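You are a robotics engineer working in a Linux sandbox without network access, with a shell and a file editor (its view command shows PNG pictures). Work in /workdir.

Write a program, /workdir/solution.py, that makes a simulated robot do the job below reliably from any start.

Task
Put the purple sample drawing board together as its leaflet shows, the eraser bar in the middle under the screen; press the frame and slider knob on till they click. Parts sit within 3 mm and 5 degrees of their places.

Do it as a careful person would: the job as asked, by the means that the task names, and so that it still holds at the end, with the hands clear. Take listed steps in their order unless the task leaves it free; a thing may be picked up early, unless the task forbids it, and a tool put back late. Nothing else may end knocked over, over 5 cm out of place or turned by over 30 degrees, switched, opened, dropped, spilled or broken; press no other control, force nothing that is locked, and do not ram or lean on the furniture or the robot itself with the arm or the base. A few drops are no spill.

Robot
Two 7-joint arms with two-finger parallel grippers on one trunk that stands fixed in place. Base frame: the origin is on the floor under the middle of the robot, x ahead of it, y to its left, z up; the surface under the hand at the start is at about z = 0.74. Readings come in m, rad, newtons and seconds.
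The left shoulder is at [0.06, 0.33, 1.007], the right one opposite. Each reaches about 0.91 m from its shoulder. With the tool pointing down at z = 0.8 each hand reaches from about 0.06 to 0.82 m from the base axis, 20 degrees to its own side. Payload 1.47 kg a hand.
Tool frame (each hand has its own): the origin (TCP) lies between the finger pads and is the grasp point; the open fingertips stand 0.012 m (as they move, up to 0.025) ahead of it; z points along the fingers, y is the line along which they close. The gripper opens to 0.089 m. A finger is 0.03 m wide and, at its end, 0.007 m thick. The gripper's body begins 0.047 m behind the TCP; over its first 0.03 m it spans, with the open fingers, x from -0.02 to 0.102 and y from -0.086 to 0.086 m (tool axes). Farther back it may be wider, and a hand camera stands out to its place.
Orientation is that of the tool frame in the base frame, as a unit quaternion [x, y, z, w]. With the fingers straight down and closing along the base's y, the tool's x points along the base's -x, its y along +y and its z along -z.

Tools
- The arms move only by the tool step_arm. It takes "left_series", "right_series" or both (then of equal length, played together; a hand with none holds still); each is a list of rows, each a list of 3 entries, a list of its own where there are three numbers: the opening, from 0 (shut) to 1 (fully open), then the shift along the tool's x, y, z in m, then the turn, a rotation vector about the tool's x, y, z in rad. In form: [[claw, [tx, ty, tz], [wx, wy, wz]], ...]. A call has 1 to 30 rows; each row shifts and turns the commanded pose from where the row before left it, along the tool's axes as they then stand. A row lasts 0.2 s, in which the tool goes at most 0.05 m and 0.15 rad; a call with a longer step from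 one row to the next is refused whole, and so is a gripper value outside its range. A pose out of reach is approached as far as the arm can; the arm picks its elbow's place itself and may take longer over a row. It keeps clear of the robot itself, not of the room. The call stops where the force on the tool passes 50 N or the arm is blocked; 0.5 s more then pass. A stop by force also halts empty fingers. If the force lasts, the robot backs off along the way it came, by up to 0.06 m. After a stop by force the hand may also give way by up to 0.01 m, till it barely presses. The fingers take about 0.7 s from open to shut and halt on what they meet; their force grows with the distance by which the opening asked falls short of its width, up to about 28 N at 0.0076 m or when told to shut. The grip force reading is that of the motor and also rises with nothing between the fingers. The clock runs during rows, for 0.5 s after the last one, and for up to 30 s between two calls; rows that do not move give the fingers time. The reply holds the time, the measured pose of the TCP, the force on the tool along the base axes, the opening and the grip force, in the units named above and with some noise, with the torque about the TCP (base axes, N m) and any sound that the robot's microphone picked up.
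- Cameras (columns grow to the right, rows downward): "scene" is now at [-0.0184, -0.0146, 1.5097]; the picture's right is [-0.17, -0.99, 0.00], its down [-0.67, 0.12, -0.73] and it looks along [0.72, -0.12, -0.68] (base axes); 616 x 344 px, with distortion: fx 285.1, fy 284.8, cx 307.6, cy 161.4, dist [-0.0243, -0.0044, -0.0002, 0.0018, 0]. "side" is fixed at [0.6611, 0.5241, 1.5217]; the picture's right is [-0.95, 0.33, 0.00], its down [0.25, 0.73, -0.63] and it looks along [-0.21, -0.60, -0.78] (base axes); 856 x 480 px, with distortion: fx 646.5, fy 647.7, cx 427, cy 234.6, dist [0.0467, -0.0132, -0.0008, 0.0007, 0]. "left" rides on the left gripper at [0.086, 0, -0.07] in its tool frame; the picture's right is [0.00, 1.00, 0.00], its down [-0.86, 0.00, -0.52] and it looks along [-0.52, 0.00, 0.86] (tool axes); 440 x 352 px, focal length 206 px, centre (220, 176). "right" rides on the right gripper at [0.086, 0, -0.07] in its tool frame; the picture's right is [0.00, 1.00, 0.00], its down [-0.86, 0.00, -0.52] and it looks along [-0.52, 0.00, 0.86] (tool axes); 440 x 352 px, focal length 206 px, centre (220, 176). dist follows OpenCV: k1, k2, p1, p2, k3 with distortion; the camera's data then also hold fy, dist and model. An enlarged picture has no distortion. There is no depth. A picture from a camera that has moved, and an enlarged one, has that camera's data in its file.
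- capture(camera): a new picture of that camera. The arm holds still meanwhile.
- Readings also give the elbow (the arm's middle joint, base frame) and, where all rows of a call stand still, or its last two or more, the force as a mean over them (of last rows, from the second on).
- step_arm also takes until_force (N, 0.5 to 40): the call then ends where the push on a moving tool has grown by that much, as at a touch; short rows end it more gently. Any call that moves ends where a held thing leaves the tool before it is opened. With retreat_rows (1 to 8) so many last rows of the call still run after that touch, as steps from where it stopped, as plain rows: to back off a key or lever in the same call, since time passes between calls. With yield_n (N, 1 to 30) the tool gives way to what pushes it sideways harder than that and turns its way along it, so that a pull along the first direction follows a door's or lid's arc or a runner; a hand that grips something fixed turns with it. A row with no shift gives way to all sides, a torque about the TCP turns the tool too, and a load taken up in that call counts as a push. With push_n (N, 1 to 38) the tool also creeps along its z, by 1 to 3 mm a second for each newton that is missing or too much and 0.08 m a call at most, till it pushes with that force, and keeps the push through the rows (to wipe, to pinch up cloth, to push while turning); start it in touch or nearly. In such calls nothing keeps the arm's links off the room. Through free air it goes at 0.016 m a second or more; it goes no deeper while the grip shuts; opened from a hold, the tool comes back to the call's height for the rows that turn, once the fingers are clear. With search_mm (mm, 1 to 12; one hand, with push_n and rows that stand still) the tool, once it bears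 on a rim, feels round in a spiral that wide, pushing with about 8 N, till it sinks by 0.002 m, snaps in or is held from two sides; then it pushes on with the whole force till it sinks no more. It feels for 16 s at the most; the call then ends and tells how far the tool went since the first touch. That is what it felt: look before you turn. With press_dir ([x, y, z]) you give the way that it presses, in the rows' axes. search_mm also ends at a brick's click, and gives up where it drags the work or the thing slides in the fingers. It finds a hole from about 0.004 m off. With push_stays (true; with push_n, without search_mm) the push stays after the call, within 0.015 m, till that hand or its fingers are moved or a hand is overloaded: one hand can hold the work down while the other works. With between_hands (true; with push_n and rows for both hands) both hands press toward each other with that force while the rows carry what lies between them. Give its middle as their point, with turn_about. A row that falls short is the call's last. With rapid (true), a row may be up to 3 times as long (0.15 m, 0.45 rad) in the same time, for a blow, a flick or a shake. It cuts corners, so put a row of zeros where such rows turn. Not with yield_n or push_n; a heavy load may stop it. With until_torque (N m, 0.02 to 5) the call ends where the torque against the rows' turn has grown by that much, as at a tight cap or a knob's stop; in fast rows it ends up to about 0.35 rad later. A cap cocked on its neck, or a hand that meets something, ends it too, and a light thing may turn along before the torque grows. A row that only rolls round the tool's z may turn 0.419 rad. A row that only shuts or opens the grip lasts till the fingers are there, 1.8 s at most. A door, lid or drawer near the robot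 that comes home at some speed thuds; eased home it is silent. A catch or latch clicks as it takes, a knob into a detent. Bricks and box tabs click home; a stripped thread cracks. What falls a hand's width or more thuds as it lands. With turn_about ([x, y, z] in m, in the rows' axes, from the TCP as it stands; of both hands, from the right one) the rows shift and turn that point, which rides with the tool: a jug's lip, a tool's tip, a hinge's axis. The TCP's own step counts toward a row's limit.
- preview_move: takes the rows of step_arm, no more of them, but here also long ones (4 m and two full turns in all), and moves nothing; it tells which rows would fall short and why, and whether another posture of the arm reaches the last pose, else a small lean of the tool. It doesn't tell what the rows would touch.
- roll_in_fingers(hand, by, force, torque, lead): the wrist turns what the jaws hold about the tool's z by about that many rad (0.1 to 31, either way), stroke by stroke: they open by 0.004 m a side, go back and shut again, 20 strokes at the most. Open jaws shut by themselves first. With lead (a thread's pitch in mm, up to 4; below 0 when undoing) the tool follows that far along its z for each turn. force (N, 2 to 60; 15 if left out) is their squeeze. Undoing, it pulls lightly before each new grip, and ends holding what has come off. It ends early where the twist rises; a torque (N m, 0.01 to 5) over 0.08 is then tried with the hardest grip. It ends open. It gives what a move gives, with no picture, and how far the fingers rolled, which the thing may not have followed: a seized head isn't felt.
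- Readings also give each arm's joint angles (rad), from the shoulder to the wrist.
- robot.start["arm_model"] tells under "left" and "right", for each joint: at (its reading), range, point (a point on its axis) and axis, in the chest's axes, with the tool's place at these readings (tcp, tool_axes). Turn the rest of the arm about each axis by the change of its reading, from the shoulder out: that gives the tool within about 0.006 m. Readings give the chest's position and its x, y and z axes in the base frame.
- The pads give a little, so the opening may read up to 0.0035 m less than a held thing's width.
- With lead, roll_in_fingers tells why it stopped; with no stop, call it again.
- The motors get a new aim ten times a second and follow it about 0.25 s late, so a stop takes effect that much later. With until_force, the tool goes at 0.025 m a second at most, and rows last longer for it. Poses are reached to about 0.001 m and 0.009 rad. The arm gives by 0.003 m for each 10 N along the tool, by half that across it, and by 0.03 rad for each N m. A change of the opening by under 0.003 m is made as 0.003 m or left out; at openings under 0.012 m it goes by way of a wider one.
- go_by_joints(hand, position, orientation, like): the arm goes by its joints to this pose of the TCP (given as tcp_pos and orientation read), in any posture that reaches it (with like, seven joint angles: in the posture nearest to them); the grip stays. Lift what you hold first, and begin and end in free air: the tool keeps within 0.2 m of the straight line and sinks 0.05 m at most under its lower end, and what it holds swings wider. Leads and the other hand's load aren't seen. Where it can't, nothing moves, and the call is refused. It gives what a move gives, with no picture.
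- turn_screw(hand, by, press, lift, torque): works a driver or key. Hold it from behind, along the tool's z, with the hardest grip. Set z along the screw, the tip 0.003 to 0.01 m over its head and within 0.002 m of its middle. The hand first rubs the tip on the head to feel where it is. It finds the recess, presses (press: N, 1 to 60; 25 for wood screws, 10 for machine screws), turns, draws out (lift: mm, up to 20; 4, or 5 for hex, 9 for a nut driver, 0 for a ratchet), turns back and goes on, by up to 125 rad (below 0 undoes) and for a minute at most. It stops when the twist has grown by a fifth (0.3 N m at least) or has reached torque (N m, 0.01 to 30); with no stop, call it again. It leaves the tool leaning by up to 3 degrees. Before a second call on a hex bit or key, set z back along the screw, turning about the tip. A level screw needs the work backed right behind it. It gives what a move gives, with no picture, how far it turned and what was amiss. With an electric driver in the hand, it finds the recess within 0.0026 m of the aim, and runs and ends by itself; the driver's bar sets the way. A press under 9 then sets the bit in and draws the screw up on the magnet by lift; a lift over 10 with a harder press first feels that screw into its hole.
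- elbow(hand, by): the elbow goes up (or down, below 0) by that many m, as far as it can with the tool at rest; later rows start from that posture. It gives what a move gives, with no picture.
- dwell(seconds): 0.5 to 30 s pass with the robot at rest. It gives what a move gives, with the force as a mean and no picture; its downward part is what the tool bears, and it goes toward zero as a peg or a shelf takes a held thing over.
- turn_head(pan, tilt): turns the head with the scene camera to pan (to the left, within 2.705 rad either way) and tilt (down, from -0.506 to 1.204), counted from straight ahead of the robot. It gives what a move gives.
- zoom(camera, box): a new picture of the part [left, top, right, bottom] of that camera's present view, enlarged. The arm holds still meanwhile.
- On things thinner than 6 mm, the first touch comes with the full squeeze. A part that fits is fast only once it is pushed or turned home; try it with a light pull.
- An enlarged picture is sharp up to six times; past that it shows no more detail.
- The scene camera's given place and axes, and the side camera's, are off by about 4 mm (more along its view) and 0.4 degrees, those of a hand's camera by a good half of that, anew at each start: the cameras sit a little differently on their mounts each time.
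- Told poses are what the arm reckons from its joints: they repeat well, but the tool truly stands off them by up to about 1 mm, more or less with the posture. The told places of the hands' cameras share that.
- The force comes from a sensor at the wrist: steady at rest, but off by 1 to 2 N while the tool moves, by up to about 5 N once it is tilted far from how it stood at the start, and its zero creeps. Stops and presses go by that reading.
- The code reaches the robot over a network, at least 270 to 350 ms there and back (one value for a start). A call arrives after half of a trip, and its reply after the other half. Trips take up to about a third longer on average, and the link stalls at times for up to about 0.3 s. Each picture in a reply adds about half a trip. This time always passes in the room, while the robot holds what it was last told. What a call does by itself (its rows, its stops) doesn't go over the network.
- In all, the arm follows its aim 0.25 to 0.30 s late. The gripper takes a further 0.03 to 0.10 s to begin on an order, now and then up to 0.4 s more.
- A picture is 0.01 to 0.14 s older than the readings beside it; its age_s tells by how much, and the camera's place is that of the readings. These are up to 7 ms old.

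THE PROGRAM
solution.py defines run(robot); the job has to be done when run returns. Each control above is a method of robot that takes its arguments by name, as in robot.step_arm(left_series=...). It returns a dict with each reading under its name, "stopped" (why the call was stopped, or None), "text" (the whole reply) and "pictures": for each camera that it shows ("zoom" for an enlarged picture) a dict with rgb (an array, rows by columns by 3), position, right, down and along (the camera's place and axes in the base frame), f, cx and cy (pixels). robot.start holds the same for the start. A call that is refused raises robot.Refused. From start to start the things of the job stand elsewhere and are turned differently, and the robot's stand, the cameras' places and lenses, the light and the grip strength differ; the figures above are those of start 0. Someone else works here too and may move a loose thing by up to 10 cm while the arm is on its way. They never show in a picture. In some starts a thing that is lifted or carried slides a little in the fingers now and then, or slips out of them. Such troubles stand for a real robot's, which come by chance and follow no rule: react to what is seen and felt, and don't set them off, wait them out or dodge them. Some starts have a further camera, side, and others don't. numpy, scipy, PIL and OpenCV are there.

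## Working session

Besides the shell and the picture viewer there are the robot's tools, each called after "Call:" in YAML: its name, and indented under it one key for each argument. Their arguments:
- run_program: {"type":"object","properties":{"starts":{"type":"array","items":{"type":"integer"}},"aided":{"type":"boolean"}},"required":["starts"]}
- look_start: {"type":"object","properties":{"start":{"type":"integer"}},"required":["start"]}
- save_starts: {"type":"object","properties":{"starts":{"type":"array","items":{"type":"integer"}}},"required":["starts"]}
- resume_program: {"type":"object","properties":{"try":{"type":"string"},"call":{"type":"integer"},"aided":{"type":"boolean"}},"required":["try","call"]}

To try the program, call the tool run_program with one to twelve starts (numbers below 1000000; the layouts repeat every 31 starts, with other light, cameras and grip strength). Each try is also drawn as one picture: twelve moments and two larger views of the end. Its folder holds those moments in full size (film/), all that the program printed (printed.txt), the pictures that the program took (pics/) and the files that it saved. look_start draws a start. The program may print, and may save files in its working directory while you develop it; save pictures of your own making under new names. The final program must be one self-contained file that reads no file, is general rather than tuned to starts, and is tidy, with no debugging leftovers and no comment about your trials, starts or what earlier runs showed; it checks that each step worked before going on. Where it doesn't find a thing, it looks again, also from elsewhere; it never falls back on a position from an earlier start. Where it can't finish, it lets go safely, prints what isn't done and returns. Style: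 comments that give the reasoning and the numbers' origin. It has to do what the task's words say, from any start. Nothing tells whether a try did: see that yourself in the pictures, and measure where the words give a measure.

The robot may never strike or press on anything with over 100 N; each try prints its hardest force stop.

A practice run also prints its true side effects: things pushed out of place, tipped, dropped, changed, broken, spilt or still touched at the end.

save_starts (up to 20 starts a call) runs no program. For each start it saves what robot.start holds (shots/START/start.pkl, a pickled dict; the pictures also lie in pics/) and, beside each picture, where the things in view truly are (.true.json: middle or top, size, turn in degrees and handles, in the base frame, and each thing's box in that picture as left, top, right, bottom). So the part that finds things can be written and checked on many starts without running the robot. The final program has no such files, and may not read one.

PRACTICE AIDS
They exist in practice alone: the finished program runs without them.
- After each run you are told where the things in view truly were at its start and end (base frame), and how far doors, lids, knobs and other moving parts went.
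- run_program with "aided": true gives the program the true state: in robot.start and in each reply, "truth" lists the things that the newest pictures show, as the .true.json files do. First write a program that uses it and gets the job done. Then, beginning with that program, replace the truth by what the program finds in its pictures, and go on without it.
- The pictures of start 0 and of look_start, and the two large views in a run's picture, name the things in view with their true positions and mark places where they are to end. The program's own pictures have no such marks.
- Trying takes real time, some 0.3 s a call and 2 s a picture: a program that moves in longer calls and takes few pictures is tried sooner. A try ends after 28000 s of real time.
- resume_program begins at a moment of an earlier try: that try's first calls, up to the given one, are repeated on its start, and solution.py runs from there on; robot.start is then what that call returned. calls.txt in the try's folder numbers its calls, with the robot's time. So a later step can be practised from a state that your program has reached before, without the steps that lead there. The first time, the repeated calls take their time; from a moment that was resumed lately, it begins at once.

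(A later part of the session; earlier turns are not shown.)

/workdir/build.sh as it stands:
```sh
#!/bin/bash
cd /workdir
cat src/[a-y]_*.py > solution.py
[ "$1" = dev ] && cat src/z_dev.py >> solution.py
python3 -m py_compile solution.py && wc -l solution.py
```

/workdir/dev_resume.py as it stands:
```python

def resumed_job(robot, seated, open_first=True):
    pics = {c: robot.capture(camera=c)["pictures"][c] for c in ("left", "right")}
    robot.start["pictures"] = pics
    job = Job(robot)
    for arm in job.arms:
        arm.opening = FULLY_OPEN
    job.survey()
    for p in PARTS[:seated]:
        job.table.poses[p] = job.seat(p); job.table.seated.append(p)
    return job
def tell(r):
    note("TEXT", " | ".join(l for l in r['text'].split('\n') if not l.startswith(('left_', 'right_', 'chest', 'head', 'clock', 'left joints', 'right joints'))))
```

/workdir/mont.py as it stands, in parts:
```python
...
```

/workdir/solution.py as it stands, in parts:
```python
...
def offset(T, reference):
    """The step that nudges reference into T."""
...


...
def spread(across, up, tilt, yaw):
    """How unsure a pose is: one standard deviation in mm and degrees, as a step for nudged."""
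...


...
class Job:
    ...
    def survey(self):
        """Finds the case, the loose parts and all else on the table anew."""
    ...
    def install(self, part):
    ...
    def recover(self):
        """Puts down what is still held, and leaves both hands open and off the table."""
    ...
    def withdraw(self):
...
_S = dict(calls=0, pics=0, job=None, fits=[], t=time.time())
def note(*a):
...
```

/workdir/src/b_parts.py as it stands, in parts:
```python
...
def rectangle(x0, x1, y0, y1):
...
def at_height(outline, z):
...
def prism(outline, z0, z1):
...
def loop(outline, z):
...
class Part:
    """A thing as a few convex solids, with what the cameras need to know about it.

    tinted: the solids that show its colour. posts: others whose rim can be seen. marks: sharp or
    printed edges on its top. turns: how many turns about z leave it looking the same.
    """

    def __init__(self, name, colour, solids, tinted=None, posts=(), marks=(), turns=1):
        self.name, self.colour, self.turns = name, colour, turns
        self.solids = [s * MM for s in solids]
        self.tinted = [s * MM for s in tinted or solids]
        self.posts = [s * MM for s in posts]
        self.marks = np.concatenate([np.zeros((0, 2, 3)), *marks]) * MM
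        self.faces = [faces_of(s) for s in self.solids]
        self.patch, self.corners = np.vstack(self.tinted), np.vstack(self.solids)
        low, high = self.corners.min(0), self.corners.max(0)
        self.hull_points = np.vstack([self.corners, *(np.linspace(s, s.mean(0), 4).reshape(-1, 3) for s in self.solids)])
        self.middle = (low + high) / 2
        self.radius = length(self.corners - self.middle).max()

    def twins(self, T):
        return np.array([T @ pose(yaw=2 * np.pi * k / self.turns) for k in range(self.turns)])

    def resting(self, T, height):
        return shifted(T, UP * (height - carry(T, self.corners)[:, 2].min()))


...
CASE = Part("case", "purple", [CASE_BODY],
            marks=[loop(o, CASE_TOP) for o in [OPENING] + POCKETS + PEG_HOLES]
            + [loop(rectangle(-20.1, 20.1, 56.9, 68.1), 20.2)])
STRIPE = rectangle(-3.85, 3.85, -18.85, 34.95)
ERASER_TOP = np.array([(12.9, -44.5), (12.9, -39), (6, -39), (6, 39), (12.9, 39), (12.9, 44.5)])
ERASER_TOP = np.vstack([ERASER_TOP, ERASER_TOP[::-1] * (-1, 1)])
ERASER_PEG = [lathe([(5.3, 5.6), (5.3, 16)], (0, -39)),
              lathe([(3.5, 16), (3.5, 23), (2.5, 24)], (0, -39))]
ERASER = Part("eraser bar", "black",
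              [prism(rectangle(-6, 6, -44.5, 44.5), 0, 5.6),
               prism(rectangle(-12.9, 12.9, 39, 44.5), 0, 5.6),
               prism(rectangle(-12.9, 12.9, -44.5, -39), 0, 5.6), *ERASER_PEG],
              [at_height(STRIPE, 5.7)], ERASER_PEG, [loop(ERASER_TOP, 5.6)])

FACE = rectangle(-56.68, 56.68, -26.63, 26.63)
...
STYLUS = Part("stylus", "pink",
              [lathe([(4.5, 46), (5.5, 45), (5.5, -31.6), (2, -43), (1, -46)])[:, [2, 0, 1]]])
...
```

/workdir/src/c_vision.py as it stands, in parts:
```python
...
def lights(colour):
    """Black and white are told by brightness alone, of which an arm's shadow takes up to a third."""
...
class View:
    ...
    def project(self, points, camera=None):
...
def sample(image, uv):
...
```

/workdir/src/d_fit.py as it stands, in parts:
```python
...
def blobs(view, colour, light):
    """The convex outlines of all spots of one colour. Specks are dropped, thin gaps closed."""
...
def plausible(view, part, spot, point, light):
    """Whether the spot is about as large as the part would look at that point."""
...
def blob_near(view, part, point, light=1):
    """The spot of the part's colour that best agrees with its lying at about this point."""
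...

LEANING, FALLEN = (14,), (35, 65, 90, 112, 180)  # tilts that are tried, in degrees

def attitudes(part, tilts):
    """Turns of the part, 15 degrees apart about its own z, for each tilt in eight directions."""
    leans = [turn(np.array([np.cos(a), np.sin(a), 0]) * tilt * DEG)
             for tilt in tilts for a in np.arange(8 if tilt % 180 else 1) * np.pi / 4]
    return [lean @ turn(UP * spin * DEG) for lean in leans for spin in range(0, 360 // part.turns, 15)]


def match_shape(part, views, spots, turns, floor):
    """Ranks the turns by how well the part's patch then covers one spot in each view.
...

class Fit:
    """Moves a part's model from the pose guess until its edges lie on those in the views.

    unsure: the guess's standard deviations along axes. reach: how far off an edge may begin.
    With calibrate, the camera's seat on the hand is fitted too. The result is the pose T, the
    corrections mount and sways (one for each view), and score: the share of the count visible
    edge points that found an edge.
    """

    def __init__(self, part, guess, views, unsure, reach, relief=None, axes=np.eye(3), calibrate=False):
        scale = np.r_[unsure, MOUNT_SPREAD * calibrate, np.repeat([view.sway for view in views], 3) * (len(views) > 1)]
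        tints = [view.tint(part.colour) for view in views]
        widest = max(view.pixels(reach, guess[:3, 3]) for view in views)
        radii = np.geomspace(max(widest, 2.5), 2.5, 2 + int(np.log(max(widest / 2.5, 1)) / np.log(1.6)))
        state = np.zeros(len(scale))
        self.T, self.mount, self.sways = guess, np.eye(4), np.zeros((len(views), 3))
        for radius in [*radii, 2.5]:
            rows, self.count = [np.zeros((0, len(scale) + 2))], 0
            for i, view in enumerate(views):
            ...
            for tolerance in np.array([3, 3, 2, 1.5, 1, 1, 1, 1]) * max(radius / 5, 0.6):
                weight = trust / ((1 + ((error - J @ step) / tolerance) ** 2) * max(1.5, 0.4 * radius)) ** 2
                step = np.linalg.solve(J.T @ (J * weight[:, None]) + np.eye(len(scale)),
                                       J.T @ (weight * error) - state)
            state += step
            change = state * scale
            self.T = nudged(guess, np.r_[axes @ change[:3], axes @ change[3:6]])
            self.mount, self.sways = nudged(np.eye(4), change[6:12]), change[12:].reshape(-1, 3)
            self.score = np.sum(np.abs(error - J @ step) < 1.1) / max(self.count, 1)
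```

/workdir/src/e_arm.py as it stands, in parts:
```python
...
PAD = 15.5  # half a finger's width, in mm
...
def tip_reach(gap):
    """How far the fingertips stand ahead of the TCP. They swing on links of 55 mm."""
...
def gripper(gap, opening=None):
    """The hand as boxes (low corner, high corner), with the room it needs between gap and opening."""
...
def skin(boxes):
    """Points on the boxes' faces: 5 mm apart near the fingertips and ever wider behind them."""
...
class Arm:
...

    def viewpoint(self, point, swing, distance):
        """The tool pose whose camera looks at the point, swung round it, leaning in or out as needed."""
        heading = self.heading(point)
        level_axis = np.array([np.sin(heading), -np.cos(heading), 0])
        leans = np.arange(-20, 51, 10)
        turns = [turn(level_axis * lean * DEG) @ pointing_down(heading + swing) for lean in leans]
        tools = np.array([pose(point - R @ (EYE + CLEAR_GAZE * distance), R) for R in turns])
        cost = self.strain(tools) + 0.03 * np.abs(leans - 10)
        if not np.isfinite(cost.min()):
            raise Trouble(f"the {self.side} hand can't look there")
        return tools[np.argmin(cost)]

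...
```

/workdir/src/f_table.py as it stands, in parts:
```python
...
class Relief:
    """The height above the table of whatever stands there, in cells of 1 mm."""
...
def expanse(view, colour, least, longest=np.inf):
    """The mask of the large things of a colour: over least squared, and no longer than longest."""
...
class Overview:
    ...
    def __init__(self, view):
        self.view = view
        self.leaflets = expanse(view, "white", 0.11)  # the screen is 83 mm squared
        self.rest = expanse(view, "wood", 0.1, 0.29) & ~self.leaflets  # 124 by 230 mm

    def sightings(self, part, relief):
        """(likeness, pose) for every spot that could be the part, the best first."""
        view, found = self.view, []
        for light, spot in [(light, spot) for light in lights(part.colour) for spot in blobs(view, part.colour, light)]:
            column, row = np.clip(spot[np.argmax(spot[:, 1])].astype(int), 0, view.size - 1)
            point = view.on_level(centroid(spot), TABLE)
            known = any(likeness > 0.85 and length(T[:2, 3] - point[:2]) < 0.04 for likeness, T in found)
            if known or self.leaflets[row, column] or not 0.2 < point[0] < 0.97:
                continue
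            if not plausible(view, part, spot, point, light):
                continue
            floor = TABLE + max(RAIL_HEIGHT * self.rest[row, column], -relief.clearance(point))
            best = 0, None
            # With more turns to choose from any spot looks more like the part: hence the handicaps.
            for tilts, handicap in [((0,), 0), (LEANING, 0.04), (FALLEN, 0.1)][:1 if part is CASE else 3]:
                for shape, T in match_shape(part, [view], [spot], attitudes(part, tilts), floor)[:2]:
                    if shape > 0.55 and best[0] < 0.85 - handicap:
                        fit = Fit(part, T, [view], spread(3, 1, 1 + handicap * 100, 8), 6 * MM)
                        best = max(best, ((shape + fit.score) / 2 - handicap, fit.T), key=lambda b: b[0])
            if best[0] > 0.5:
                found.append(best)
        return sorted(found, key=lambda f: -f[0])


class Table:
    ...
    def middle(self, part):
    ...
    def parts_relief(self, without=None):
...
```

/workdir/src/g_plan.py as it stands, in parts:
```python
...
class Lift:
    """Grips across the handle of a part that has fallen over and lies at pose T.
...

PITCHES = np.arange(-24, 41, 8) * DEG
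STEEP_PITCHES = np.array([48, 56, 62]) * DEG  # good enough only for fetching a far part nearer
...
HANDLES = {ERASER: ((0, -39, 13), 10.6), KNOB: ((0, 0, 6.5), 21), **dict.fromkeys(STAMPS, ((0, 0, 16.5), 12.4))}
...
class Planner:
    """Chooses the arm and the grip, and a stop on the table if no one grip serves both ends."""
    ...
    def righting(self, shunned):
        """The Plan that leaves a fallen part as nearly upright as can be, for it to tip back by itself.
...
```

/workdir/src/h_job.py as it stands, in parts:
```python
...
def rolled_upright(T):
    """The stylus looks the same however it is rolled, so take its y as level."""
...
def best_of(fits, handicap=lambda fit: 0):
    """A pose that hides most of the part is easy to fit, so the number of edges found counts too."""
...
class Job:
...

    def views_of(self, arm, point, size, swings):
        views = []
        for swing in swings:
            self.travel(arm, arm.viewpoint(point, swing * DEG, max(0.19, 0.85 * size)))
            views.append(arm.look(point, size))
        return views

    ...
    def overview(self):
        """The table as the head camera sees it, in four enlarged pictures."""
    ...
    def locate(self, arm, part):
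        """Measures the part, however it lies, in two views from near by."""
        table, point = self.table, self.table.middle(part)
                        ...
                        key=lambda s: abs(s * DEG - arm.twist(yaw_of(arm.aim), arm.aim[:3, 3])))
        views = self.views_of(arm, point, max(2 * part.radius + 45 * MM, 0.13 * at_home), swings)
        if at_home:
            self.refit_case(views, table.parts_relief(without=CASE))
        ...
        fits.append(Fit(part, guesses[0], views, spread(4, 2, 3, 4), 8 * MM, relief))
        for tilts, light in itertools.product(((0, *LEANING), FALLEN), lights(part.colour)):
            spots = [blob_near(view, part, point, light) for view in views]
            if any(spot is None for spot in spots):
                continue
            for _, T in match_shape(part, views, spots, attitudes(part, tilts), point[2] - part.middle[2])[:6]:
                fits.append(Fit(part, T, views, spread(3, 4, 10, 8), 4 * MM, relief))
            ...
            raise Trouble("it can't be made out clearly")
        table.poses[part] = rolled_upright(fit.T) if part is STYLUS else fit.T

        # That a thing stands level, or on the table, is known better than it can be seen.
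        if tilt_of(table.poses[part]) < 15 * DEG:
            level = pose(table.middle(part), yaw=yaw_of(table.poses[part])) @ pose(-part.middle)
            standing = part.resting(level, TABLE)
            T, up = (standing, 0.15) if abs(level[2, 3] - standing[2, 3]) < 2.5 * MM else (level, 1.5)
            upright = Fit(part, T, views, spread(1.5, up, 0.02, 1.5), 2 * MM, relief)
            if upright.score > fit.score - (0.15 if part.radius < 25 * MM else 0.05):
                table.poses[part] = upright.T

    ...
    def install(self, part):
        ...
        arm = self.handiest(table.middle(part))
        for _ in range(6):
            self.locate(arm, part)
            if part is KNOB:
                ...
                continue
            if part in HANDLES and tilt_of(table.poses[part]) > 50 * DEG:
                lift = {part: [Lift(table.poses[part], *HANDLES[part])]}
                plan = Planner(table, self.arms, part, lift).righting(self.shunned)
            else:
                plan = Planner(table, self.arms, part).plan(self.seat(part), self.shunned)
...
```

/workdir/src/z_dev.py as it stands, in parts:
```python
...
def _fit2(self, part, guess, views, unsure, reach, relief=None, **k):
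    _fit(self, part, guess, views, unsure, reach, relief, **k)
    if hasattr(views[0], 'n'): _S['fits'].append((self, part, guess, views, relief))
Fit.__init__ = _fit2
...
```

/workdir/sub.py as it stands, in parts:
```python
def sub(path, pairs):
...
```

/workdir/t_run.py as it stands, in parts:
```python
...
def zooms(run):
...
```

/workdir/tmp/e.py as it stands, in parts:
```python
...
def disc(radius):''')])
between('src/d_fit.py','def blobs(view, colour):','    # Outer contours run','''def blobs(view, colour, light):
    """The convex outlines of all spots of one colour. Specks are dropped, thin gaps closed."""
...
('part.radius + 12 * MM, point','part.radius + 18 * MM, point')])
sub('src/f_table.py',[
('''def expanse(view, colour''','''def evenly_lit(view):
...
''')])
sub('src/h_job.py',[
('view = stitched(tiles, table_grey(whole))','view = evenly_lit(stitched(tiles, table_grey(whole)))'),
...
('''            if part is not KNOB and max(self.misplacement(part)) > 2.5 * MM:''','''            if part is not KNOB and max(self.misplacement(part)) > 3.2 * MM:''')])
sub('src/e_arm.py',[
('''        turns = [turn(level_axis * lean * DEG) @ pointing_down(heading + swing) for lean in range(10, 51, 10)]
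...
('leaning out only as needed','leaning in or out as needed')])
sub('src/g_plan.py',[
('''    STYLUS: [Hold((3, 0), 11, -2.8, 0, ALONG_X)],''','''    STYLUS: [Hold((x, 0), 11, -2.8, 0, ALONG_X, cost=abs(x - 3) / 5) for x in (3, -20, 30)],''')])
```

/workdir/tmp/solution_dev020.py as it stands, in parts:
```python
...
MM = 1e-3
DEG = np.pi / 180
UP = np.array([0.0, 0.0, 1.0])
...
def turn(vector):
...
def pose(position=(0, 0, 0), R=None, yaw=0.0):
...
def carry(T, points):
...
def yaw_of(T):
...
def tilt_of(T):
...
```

View /workdir/tmp/m.png

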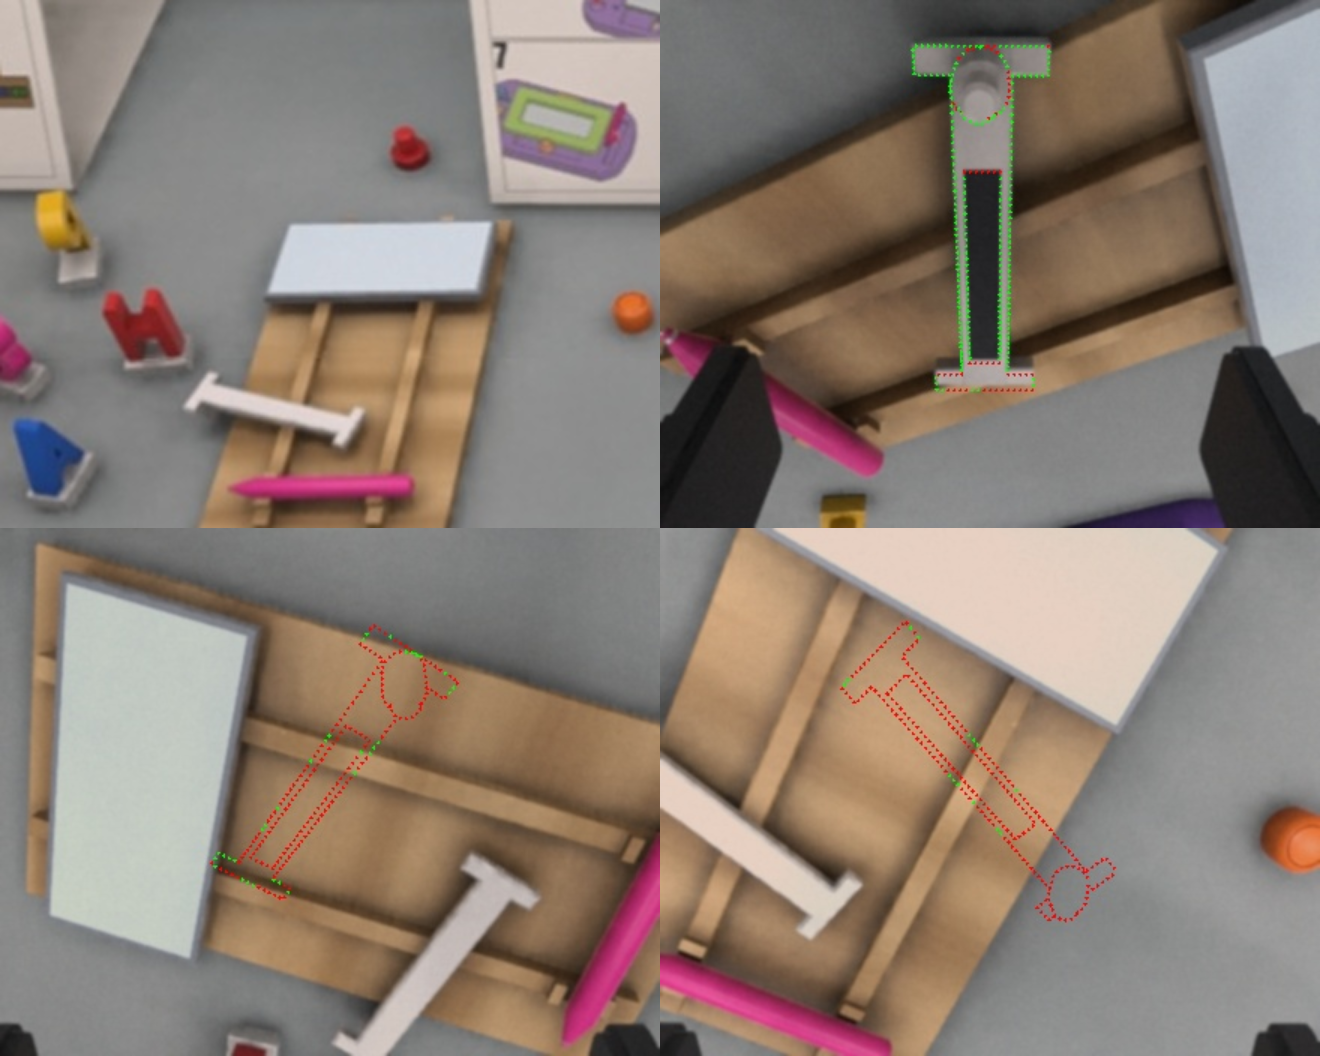

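```bash
cd /workdir && python3 - <<'EOF'
from sub import *
sub('src/b_parts.py',[
('''    printed edges on its top. turns: how many turns about z leave it looking the same.
    """

    def __init__(self, name, colour, solids, tinted=None, posts=(), marks=(), turns=1):
        self.name, self.colour, self.turns = name, colour, turns
''','''    printed edges on its top. turns: how many turns about z leave it looking the same. underside:
    the same thing as it looks when it has fallen over, if that is in another colour.
    """

    def __init__(self, name, colour, solids, tinted=None, posts=(), marks=(), turns=1, underside=None):
        self.name, self.colour, self.turns = name, colour, turns
        self.looks = [self, underside] if underside else [self]
'''),
('''    def twins(self, T):''','''    def look_at(self, T):
        return self.looks[-1] if tilt_of(T) > 60 * DEG else self

    def twins(self, T):'''),
('''ERASER = Part("eraser bar", "black",
              [prism(rectangle(-6, 6, -44.5, 44.5), 0, 5.6),
               prism(rectangle(-12.9, 12.9, 39, 44.5), 0, 5.6),
               prism(rectangle(-12.9, 12.9, -44.5, -39), 0, 5.6), *ERASER_PEG],
              [at_height(STRIPE, 5.7)], ERASER_PEG, [loop(ERASER_TOP, 5.6)])
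''','''ERASER_BODY = [prism(rectangle(*sides), 0, 5.6) for sides in
               ((-6, 6, -44.5, 44.5), (-12.9, 12.9, 39, 44.5), (-12.9, 12.9, -44.5, -39))] + ERASER_PEG
FALLEN_ERASER = Part("eraser bar", "white", ERASER_BODY, marks=[loop(ERASER_TOP, 0)])
ERASER = Part("eraser bar", "black", ERASER_BODY, [at_height(STRIPE, 5.7)], ERASER_PEG,
              [loop(ERASER_TOP, 5.6)], underside=FALLEN_ERASER)
'''),
])
sub('src/d_fit.py',[
("(35, 65, 90, 112, 180)","(35, 65, 90, 112, 167, 180)"),
('''class Fit:
''','''def shows_stripe(view, T):
    """Whether the middle of the eraser bar is far darker than its ends: then it is not on its back."""
    points = at_height([(0, -42), (0, 42), (0, -8), (0, 8)], 2.8) * MM
    values = sample(view.hsv[..., 2], view.project(carry(T, points))[None])[0]
    return values[2:].max() < 0.55 * values[:2].max()


class Fit:
'''),
('''        scale = np.r_[unsure,''','''        part = part.look_at(guess)
        scale = np.r_[unsure,'''),
('''            self.score = np.sum(np.abs(error - J @ step) < 1.1) / max(self.count, 1)
''','''            self.score = np.sum(np.abs(error - J @ step) < 1.1) / max(self.count, 1)
        if part is FALLEN_ERASER and all(shows_stripe(view, self.T) for view in views):
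            self.score /= 2
'''),
])
sub('src/f_table.py',[
('expanse(view, "white", 0.11)  # the screen is 83 mm squared','expanse(view, "white", 0.14)  # the screen is 83 mm squared'),
('''        for light, spot in [(light, spot) for light in lights(part.colour) for spot in blobs(view, part.colour, light)]:
''','''        spots = [(look, light, spot) for look in part.looks for light in lights(look.colour)
                 for spot in blobs(view, look.colour, light)]
        for look, light, spot in spots:
'''),
("if not plausible(view, part, spot, point, light):","if not plausible(view, look, spot, point, light):"),
("match_shape(part, [view], [spot], attitudes(part, tilts), floor)","match_shape(look, [view], [spot], attitudes(part, tilts), floor)"),
])
sub('src/h_job.py',[
('''        for tilts, light in itertools.product(((0, *LEANING), FALLEN), lights(part.colour)):
            spots = [blob_near(view, part, point, light) for view in views]
''','''        for look, tilts, light in itertools.product(part.looks, ((0, *LEANING), FALLEN), lights(part.colour)):
            spots = [blob_near(view, look, point, light) for view in views]
'''),
("match_shape(part, views, spots, attitudes(part, tilts), point[2] - part.middle[2])","match_shape(look, views, spots, attitudes(part, tilts), point[2] - part.middle[2])"),
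('''            if part in HANDLES and tilt_of(table.poses[part]) > 50 * DEG:
                lift = {part: [Lift(table.poses[part], *HANDLES[part])]}
                plan = Planner(table, self.arms, part, lift).righting(self.shunned)
''','''            tilt = tilt_of(table.poses[part])
            if part in HANDLES and tilt > 50 * DEG:
                hold = Wing() if part is ERASER and tilt > 135 * DEG else Lift(table.poses[part], *HANDLES[part])
                plan = Planner(table, self.arms, part, {part: [hold]}).righting(self.shunned)
'''),
("""        for _ in range(6):
            self.locate(arm, part)""","""        for _ in range(8):  # righting, staging, putting in and pressing take a round each
            self.locate(arm, part)"""),
])
sub('src/g_plan.py',[
('''PITCHES = np.arange''','''class Wing:
    """Grips with the pads' rear corner on a wing of the eraser bar, when that lies on its back.

    They close along the bar, so pitching the hand rolls it onto its side and frees its peg.
    """

    def __init__(self):
        self.width, self.opening = 5.5 * MM, 14.5 * MM
        self.skin = skin(gripper(self.width, self.opening))
        grips, corner = [], (-PAD * MM, 0, tip_reach(self.width))
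        for x, y, pitch in itertools.product((-7.3, 7.3), (-41.75, 41.75), (-24, -16, -8, 0)):
            R = turn(UP * np.pi * (x < 0)) @ turn([0, pitch * DEG, 0])
            grips.append(pose(np.array([x, y, 4.6]) * MM - R @ corner, R))
        self.grips, self.costs = np.array(grips), np.zeros(len(grips))


PITCHES = np.arange'''),
])
sub('src/z_dev.py',[("_S['fits'].append((self, part, guess, views, relief))","_S['fits'].append((self, part.look_at(guess), guess, views, relief))")])
EOF
./build.sh dev && python3 - <<'EOF'
exec(open('t_ov.py').read())
import glob,time
run='runs/031_start49'
for n in (48,80,95,138):
    ov=overview(run,n); t=Table(); t.poses[CASE]=ov.sightings(CASE,Relief())[0][1]; rel=t.parts_relief(); t0=time.time()
    print(n,[(round(float(l),2),*(int(x) for x in carry(T,ERASER.middle)*1e3),int(tilt_of(T)/DEG),int(yaw_of(T)/DEG)) for l,T in ov.sightings(ERASER,rel)[:5]],round(time.time()-t0,1))
for run in sorted(glob.glob('runs/028_*')+glob.glob('runs/031_*')):
    ov=overview(run,sorted(zooms(run))[3]); t=Table(); t.poses[CASE]=ov.sightings(CASE,Relief())[0][1]; rel=t.parts_relief(); t0=time.time()
    print(run[5:],[(round(float(l),2),*(int(x) for x in carry(T,ERASER.middle)*1e3),int(tilt_of(T)/DEG),int(yaw_of(T)/DEG)) for l,T in ov.sightings(ERASER,rel)[:3]],round(time.time()-t0,1))
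EOF
```

```text
1866 solution.py
48 [(0.72, 594, 387, 773, 13, -14), (0.69, 601, 392, 767, 0, -16)] 4.3
80 [(0.71, 600, 389, 767, 0, 163), (0.69, 594, 387, 773, 13, -14), (0.66, 661, 345, 778, 15, -14)] 5.4
95 [(0.71, 600, 389, 767, 0, 164), (0.69, 601, 392, 767, 0, -16)] 4.6
138 [(0.71, 600, 389, 767, 0, 163), (0.69, 601, 393, 767, 0, -16), (0.67, 661, 358, 778, 12, 168)] 5.3
028_start112 [(0.84, 583, 182, 752, 0, 103), (0.77, 583, 182, 751, 0, 103), (0.56, 714, 281, 783, 119, 172)] 3.0
028_start113 [(0.73, 702, 325, 751, 0, 16), (0.68, 702, 325, 751, 0, 16), (0.62, 683, 305, 776, 32, -30)] 6.0
028_start114 [(0.83, 624, 342, 767, 0, -5), (0.83, 624, 342, 767, 0, -5), (0.73, 624, 342, 767, 0, -5)] 5.2
028_start115 [(0.91, 493, 363, 751, 0, -117), (0.81, 493, 363, 751, 0, -117), (0.74, 493, 363, 751, 0, -117)] 3.8
028_start116 [(0.8, 487, 136, 752, 0, 3), (0.72, 487, 136, 752, 0, 3), (0.53, 511, -231, 752, 0, 167)] 4.5
028_start117 [(0.85, 475, 283, 751, 0, -40), (0.83, 475, 283, 751, 0, -40), (0.79, 476, 283, 751, 0, 139)] 6.4
028_start118 [(0.8, 512, 187, 752, 0, 177), (0.76, 512, 187, 752, 0, 177), (0.64, 931, -544, 758, 54, 89)] 4.9
028_start119 [(0.82, 683, 183, 767, 0, -18), (0.71, 675, 177, 775, 15, -8), (0.66, 682, 183, 767, 0, -18)] 5.9
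028_start120 [(0.87, 654, 340, 768, 0, -28), (0.84, 654, 340, 768, 0, -28), (0.8, 654, 340, 768, 0, -28)] 7.9
028_start121 [(0.89, 677, 283, 767, 0, 160), (0.77, 676, 283, 767, 0, 160), (0.75, 676, 283, 767, 0, 160)] 3.7
028_start122 [(0.87, 564, 76, 759, 13, -12), (0.52, 761, 713, 776, 34, -78)] 3.6
028_start123 [(0.81, 603, 206, 751, 0, 84), (0.78, 604, 206, 751, 0, 84)] 3.2
031_start100 [(0.93, 378, 254, 751, 0, 133), (0.62, 568, 297, 768, 0, -179)] 5.0
031_start120 [(0.86, 654, 341, 768, 0, -29), (0.83, 653, 339, 768, 0, -28), (0.79, 654, 341, 768, 0, -29)] 7.7
031_start124 [(0.77, 513, 92, 757, 12, 169), (0.71, 513, 92, 757, 12, 169), (0.65, 910, -608, 758, 52, 90)] 3.5
031_start125 [(0.92, 790, 343, 751, 0, 17), (0.63, 683, 290, 767, 0, 178), (0.53, 879, 511, 768, 56, 115)] 5.7
031_start126 [(0.88, 652, 100, 751, 0, -88), (0.59, 668, 239, 767, 0, 162), (0.5, 865, -495, 784, 68, 144)] 6.1
031_start127 [(0.83, 583, 296, 778, 10, -11), (0.73, 598, 303, 762, 10, -12), (0.7, 597, 303, 762, 10, -12)] 6.8
031_start128 [(0.84, 706, -9, 751, 0, 1), (0.79, 705, -9, 754, 13, 0), (0.73, 705, -9, 754, 13, 0)] 5.7
031_start129 [(0.8, 495, 5, 751, 0, 178), (0.74, 495, 5, 751, 0, 177), (0.61, 495, -4, 751, 0, -1)] 5.6
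031_start130 [(0.82, 474, 173, 751, 0, -20), (0.8, 474, 173, 751, 0, -20), (0.51, 492, -223, 751, 0, 179)] 4.2
031_start49 [(0.84, 618, 385, 778, 15, 155), (0.63, 618, 384, 778, 13, 156), (0.61, 618, 385, 778, 14, 154)] 5.0
```

```bash
cd /workdir && cat > exp.py <<'EOF'


def run(robot):
    try:
        job = resumed_job(robot, 0)
        for k in range(4):
            try:
                job.install(ERASER); print("installed"); break
            except Trouble as t:
                print(t); job.setbacks += 1; job.recover(); job.survey()
        job.withdraw()
    except Exception: note(traceback.format_exc()); raise
    finally: note('mounts', [None if a.mount is None else offset(a.mount, np.eye(4)) * 1e3 for a in _S['job'].arms])
EOF
./build.sh dev; cat dev_resume.py exp.py >> solution.py
```

```text
1866 solution.py
```

Call:
resume_program:
  try: "031_start49"
  call: 40

```text
start 49: the program ran to its end; ended at 267 s after 102 calls; force stops 0; side effects: none; picture: runs/032_start49/film.png
truly, at the start (base frame, m): drawing board case middle [0.552, 0.066, 0.75], turned -5.0 degrees; eraser bar middle [0.637, 0.39, 0.768], turned 157.0 degrees; screen panel middle [0.719, 0.358, 0.76], turned -89.0 degrees; round shape stamp middle [0.824, 0.369, 0.751], turned 140.0 degrees; square shape stamp middle [0.501, 0.242, 0.751], turned -34.0 degrees; triangle shape stamp middle [0.74, 0.04, 0.751], turned -23.0 degrees; drawing stylus middle [0.557, 0.354, 0.761], turned -89.0 degrees; screen frame middle [0.599, -0.167, 0.748], turned 132.0 degrees; slider knob middle [0.692, 0.217, 0.747], turned -39.0 degrees; capital a sign letter middle [0.575, 0.495, 0.765], turned 170.0 degrees; capital h sign letter middle [0.56, 0.58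, 0.765], turned -78.0 degrees; parts rest middle [0.649, 0.356, 0.75], turned -89.0 degrees; capital h sign letter middle [0.66, 0.47, 0.765], turned -82.0 degrees; capital b sign letter middle [0.645, 0.545, 0.765], turned -110.0 degrees; capital t sign letter middle [0.555, 0.67, 0.765], turned -125.0 degrees; capital p sign letter middle [0.73, 0.535, 0.765], turned -165.0 degrees
truly, at the end (base frame, m): drawing board case middle [0.552, 0.066, 0.75], turned -5.0 degrees; eraser bar middle [0.609, 0.391, 0.75], turned -14.0 degrees; screen panel middle [0.719, 0.358, 0.76], turned -89.0 degrees; round shape stamp middle [0.824, 0.369, 0.751], turned 140.0 degrees; square shape stamp middle [0.501, 0.242, 0.751], turned -34.0 degrees; triangle shape stamp middle [0.74, 0.04, 0.751], turned -23.0 degrees; drawing stylus middle [0.558, 0.354, 0.761], turned -89.0 degrees; screen frame middle [0.599, -0.167, 0.748], turned 132.0 degrees; slider knob middle [0.692, 0.217, 0.747], turned -39.0 degrees; pink birthday box front wall middle [0.318, -0.61, 0.741], turned to -0.0 degrees (shut 90.0, open 0.0); pink birthday box left front ear middle [0.318, -0.503, 0.741], turned to -0.0 degrees (shut 90.0, open 0.0); pink birthday box wall top middle [0.289, -0.61, 0.741], turned to -0.0 degrees (shut 90.0, open 0.0); pink birthday box inner wall middle [0.261, -0.61, 0.741], turned to -0.0 degrees (shut 90.0, open 0.0); pink birthday box middle [0.411, -0.61, 0.741], turned -90.0 degrees; pink birthday box left side middle [0.41, -0.503, 0.741], turned to -0.0 degrees (shut 90.0, open 0.0); pink birthday box right front ear middle [0.318, -0.717, 0.741], turned to -0.0 degrees (shut 90.0, open 0.0)
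truly, parts that move: pink birthday box front wall turns from 90 (shut) to 0 (open) degrees: -0 at the start, -0 to -0 on the way, -0 at the end; pink birthday box left front ear turns from 90 (shut) to 0 (open) degrees: -0 at the start, -0 to -0 on the way, -0 at the end; pink birthday box wall top turns from 90 (shut) to 0 (open) degrees: -0 at the start, -0 to -0 on the way, -0 at the end; pink birthday box inner wall turns from 90 (shut) to 0 (open) degrees: -0 at the start, -0 to -0 on the way, -0 at the end; pink birthday box left side turns from 90 (shut) to 0 (open) degrees: -0 at the start, -0 to -0 on the way, -0 at the end; pink birthday box right front ear turns from 90 (shut) to 0 (open) degrees: -0 at the start, -0 to -0 on the way, -0 at the end
it is no longer where it was
it is no longer where it was
the fingers met something on the way down
it is no longer where it was
```

```bash
cd /workdir && grep -v "settle\|fit.*case" runs/032_start49/log.txt | cut -c1-330 | sed -n 5,70p
```

```text
[19] install eraser bar t=102
[19] locate left eraser bar t=102
[26]     fit 23 eraser bar [0.38 0.38 0.33 0.28 0.24 0.37 0.26 0.28 0.39 0.34 0.28 0.36 0.28 0.3  0.29 0.83 0.83 0.88 0.89 0.88] 634 d [  -1.12   -1.72    6.6  -169.22   45.62   12.91] z 22.4 tilt 170.6
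[26] aside 433.04 above 22.35
[26]   plan left hold 0 pitch 16 roll 0 cost 16.0 staged True tilt after 108
[26] grasp eraser bar  t=121
[29] TROUBLE grasp it is no longer where it was
[29]     fit 29 eraser bar [0.43] 415 d [ 0.35 -1.14 -0.18 -0.07  0.01 -1.35] z 22.3 tilt 170.7
[29] recover t=128
[29] survey t=128
[37]   sighted {'cas': (551, 66, 9, 0), 'era': (603, 386, 33, 13), 'scr': (718, 357, 25, 166), 'tri': (732, 36, 10, 0), 'squ': (500, 242, 10, 0), 'rou': (821, 367, 10, 0), 'fra': (597, -165, 7, 0), 'kno': (691, 217, 7, 0), 'sty': (557, 354, 21, 0)}
[37] install eraser bar t=135
[37] locate left eraser bar t=135
[44]     fit 41 eraser bar [0.29 0.28 0.51 0.3  0.33 0.31 0.3  0.26 0.29 0.26 0.28 0.3  0.27 0.29 0.3  0.3  0.28 0.26 0.31 0.29 0.51 0.34 0.89 0.3  0.83 0.27 0.84 0.33 0.89 0.84 0.65 0.3  0.89 0.83 0.31 0.83 0.83 0.59] 620 d [   2.18    3.75    0.15  -38.88 -163.11  -10.43] z 21.8 tilt 177.3
[44] aside 344.33 above 20.44
[44]   plan left hold 0 pitch 24 roll 0 cost 15.1 staged True tilt after 100
[44] grasp eraser bar  t=160
[48] TROUBLE grasp it is no longer where it was
[48]     fit 48 eraser bar [0.38] 363 d [ 1.61 -0.72 -0.31  0.07 -0.01  0.33] z 23.6 tilt 175.4
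[48] recover t=170
[48] survey t=170
[56]   sighted {'cas': (551, 66, 9, 0), 'era': (603, 386, 33, 13), 'scr': (718, 357, 25, 166), 'tri': (732, 36, 10, 0), 'squ': (500, 242, 10, 0), 'rou': (821, 367, 10, 0), 'fra': (597, -165, 7, 0), 'kno': (691, 217, 7, 0), 'sty': (557, 354, 21, 0)}
[56] install eraser bar t=177
[56] locate left eraser bar t=177
[64]     fit 61 eraser bar [0.26 0.28 0.31 0.33 0.34 0.34 0.32 0.32 0.32 0.34 0.33 0.33 0.33 0.34 0.28 0.8  0.79 0.79 0.73 0.8  0.28 0.79 0.8  0.8  0.8  0.79] 625 d [   1.94    3.36    0.39 -173.63   43.66  -17.5 ] z 22.0 tilt 175.3
[64] aside 433.21 above 20.59
[64]   plan left hold 0 pitch 24 roll 0 cost 15.5 staged True tilt after 100
[64] grasp eraser bar  t=204
[68]     fit 67 eraser bar [0.7] 404 d [-0.62 -0.59  0.04 -0.1   0.14 -1.55] z 22.0 tilt 175.3
[69]     l {'until_force': 4} F [-0.3, 0.2, 0.2] gap 0.0148 z 0.7783 stopped in row 15 (left hand): touch; the commanded pose now lies on the row's line, as far along as the tool got
[69] TROUBLE grasp the fingers met something on the way down
[69] recover t=219
[72] survey t=223
[80]   sighted {'cas': (551, 66, 9, 0), 'era': (609, 388, 27, 0), 'scr': (712, 351, 33, 166), 'tri': (732, 36, 10, 0), 'squ': (500, 242, 10, 0), 'rou': (821, 367, 10, 0), 'fra': (597, -165, 7, 0), 'kno': (691, 217, 7, 0), 'sty': (557, 354, 21, 0)}
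[80] install eraser bar t=230
[80] locate left eraser bar t=230
[88]     fit 85 eraser bar [0.34 0.34 0.3  0.3  0.37 0.28 0.27 0.28 0.29 0.29 0.33 0.31 0.27 0.3  0.29 0.3  0.3  0.31 0.27 0.27 0.3  0.85 0.85 0.89 0.89 0.89] 639 d [  -0.16    1.77    6.65  -44.06 -166.02   -5.15] z 22.6 tilt 171.3
[88] aside 433.12 above 21.86
[88]   plan left hold 0 pitch 8 roll 0 cost 16.5 staged True tilt after 116
[88] grasp eraser bar  t=250
[92] TROUBLE grasp it is no longer where it was
[92]     fit 92 eraser bar [0.45] 354 d [ 1.06 -0.2  -0.26 -0.05  0.   -0.3 ] z 22.4 tilt 171.3
[92] recover t=258
[92] survey t=258
[100]   sighted {'cas': (551, 66, 9, 0), 'era': (609, 388, 27, 0), 'scr': (712, 351, 33, 166), 'tri': (732, 36, 10, 0), 'squ': (500, 242, 10, 0), 'rou': (821, 367, 10, 0), 'fra': (597, -165, 7, 0), 'kno': (691, 217, 7, 0), 'sty': (557, 354, 21, 0)}
[100] recover t=265
[100] mounts [array([ 2.12,  0.66, -4.4 ,  1.94,  1.  ,  0.32]), None]
```

```bash
cd /workdir && r=runs/032_start49/ov; python3 mont.py tmp/m.png 3 1.4 $r/023_eraser.jpg $r/026_eraser.jpg $r/029_eraser.jpg $r/041_eraser.jpg $r/048_eraser.jpg $r/067_eraser.jpg
```

```text
(no output)
```

View /workdir/tmp/m.png

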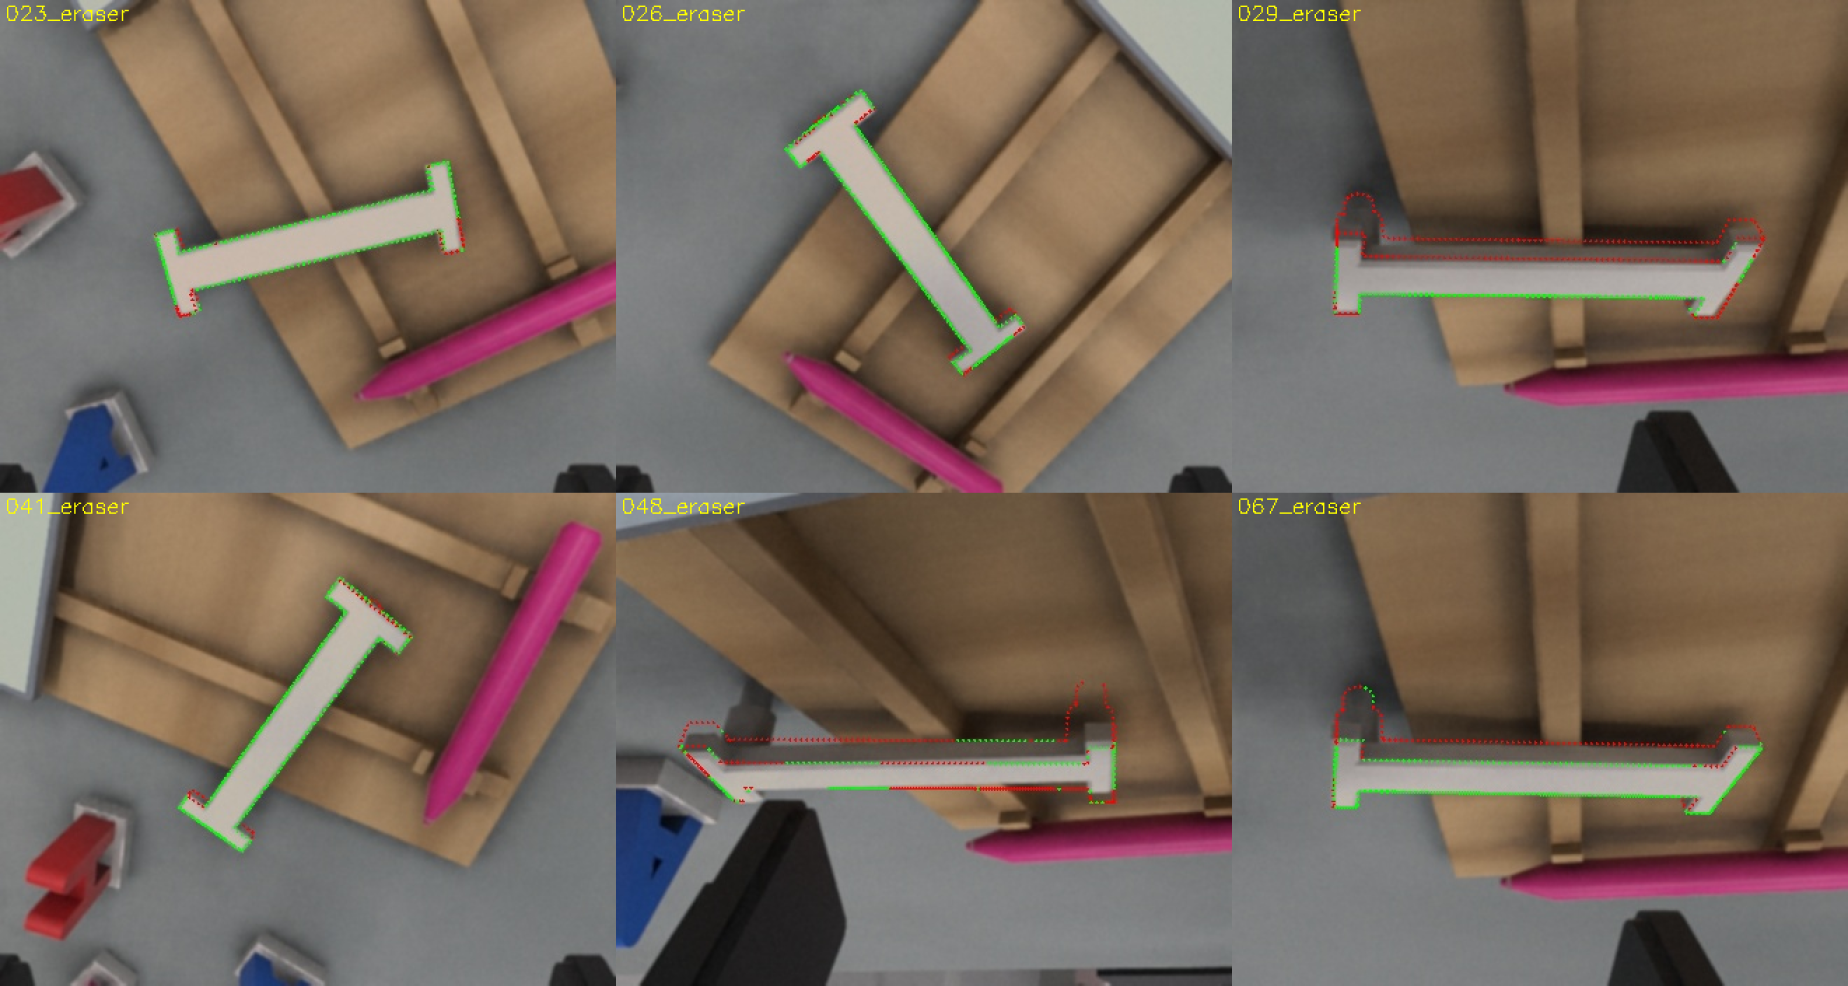

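```bash
cd /workdir && python3 - <<'EOF'
from sub import *
sub('src/b_parts.py',[
('''ERASER_BODY = [prism(rectangle(*sides), 0, 5.6) for sides in
               ((-6, 6, -44.5, 44.5), (-12.9, 12.9, 39, 44.5), (-12.9, 12.9, -44.5, -39))] + ERASER_PEG
FALLEN_ERASER = Part("eraser bar", "white", ERASER_BODY, marks=[loop(ERASER_TOP, 0)])
''','''ERASER_PLAN = [rectangle(-6, 6, -44.5, 44.5), rectangle(-12.9, 12.9, 39, 44.5), rectangle(-12.9, 12.9, -44.5, -39)]
ERASER_BODY = [prism(outline, 0, 5.6) for outline in ERASER_PLAN] + ERASER_PEG
FALLEN_ERASER = Part("eraser bar", "white", ERASER_BODY, [at_height(outline, 0) for outline in ERASER_PLAN], ERASER_BODY)
FALLEN_ERASER.patch = FALLEN_ERASER.corners  # it is white all over, but its shaded sides may look dark
'''),
])
sub('src/d_fit.py',[
('''    leans = [turn(''','''    if np.ptp(part.patch[:, 2]) == 0:  # a flat patch can't be seen from behind
        tilts = [tilt for tilt in tilts if tilt < 90]
    leans = [turn('''),
])
sub('src/f_table.py',[("attitudes(part, tilts), floor)","attitudes(look, tilts), floor)")])
sub('src/e_arm.py',[
('''    def viewpoint(self, point, swing, distance):
        """The tool pose whose camera looks at the point, swung round it, leaning in or out as needed."""''',
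'''    def viewpoint(self, point, swing, distance, wanted):
        """The tool pose whose camera looks at the point, swung round it and leaning about as wanted."""'''),
("0.03 * np.abs(leans - 10)","0.03 * np.abs(leans - wanted)"),
])
sub('src/g_plan.py',[
("(-24, -16, -8, 0)):","(-8, 0, 8)):"),
("""        self.grips, self.costs = np.array(grips), np.zeros(len(grips))


PITCHES""","""        self.grips = np.array(grips)
        self.costs = 12 * np.abs(self.grips[:, 2, 0])  # a pitched pad reaches down to what the bar lies on


PITCHES"""),
])
sub('src/h_job.py',[
("def views_of(self, arm, point, size, swings):","def views_of(self, arm, point, size, swings, lean=10):"),
("max(0.19, 0.85 * size)))","max(0.19, 0.85 * size), lean))"),
("match_shape(look, views, spots, attitudes(part, tilts),","match_shape(look, views, spots, attitudes(look, tilts),"),
('''        views = self.views_of(arm, point, max(2 * part.radius + 45 * MM, 0.13 * at_home), swings)
''','''        size = max(2 * part.radius + 45 * MM, 0.13 * at_home)
        views = self.views_of(arm, point, size, swings)
'''),
('''        table.poses[part] = rolled_upright(fit.T) if part is STYLUS else fit.T

''','''        table.poses[part] = rolled_upright(fit.T) if part is STYLUS else fit.T

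        # Two views tell nothing of the height of edges that run from one camera to the other.
        if tilt_of(table.poses[part]) > 8 * DEG and not at_home:
            views += self.views_of(arm, table.middle(part), size, [0], lean=45)
            ends = [fit.T, fit.T @ pose(yaw=np.pi)][:2 if part is ERASER else 1]  # its peg may have been hidden
            fit = best_of([Fit(part, T, views, spread(2, 3, 6, 3), 3 * MM, relief) for T in ends])
            table.poses[part] = rolled_upright(fit.T) if part is STYLUS else fit.T

'''),
])
EOF
./build.sh dev; cat dev_resume.py exp.py >> solution.py
```

```text
1878 solution.py
```

Call:
resume_program:
  try: "031_start49"
  call: 40

```text
start 49: the program ran to its end; ended at 320 s after 141 calls; force stops 0; side effects: none; picture: runs/033_start49/film.png
truly, at the start (base frame, m): drawing board case middle [0.552, 0.066, 0.75], turned -5.0 degrees; eraser bar middle [0.637, 0.39, 0.768], turned 157.0 degrees; screen panel middle [0.719, 0.358, 0.76], turned -89.0 degrees; round shape stamp middle [0.824, 0.369, 0.751], turned 140.0 degrees; square shape stamp middle [0.501, 0.242, 0.751], turned -34.0 degrees; triangle shape stamp middle [0.74, 0.04, 0.751], turned -23.0 degrees; drawing stylus middle [0.557, 0.354, 0.761], turned -89.0 degrees; screen frame middle [0.599, -0.167, 0.748], turned 132.0 degrees; slider knob middle [0.692, 0.217, 0.747], turned -39.0 degrees; capital a sign letter middle [0.575, 0.495, 0.765], turned 170.0 degrees; capital h sign letter middle [0.56, 0.58, 0.765], turned -78.0 degrees; parts rest middle [0.649, 0.356, 0.75], turned -89.0 degrees; capital h sign letter middle [0.66, 0.47, 0.765], turned -82.0 degrees; capital b sign letter middle [0.645,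 0.545, 0.765], turned -110.0 degrees; capital t sign letter middle [0.555, 0.67, 0.765], turned -125.0 degrees; capital p sign letter middle [0.73, 0.535, 0.765], turned -165.0 degrees
truly, at the end (base frame, m): drawing board case middle [0.552, 0.066, 0.75], turned -5.0 degrees; eraser bar middle [0.398, -0.07, 0.748], turned -49.0 degrees; screen panel middle [0.719, 0.358, 0.76], turned -89.0 degrees; round shape stamp middle [0.824, 0.369, 0.751], turned 140.0 degrees; square shape stamp middle [0.501, 0.242, 0.751], turned -34.0 degrees; triangle shape stamp middle [0.74, 0.04, 0.751], turned -23.0 degrees; drawing stylus middle [0.558, 0.354, 0.761], turned -89.0 degrees; screen frame middle [0.599, -0.167, 0.748], turned 132.0 degrees; slider knob middle [0.692, 0.217, 0.747], turned -39.0 degrees; pink birthday box front wall middle [0.318, -0.61, 0.741], turned to -0.0 degrees (shut 90.0, open 0.0); pink birthday box left front ear middle [0.318, -0.503, 0.741], turned to -0.0 degrees (shut 90.0, open 0.0); pink birthday box wall top middle [0.289, -0.61, 0.741], turned to -0.0 degrees (shut 90.0, open 0.0); pink birthday box inner wall middle [0.261, -0.61, 0.741], turned to -0.0 degrees (shut 90.0, open 0.0); pink birthday box middle [0.411, -0.61, 0.741], turned -90.0 degrees; pink birthday box left side middle [0.41, -0.503, 0.741], turned to -0.0 degrees (shut 90.0, open 0.0); pink birthday box right front ear middle [0.318, -0.717, 0.741], turned to -0.0 degrees (shut 90.0, open 0.0)
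truly, parts that move: pink birthday box front wall turns from 90 (shut) to 0 (open) degrees: -0 at the start, -0 to -0 on the way, -0 at the end; pink birthday box left front ear turns from 90 (shut) to 0 (open) degrees: -0 at the start, -0 to -0 on the way, -0 at the end; pink birthday box wall top turns from 90 (shut) to 0 (open) degrees: -0 at the start, -0 to -0 on the way, -0 at the end; pink birthday box inner wall turns from 90 (shut) to 0 (open) degrees: -0 at the start, -0 to -0 on the way, -0 at the end; pink birthday box left side turns from 90 (shut) to 0 (open) degrees: -0 at the start, -0 to -0 on the way, -0 at the end; pink birthday box right front ear turns from 90 (shut) to 0 (open) degrees: -0 at the start, -0 to -0 on the way, -0 at the end
it can't be made out clearly
it is not where it seemed to be
it is not where it seemed to be
no grip reaches it
```

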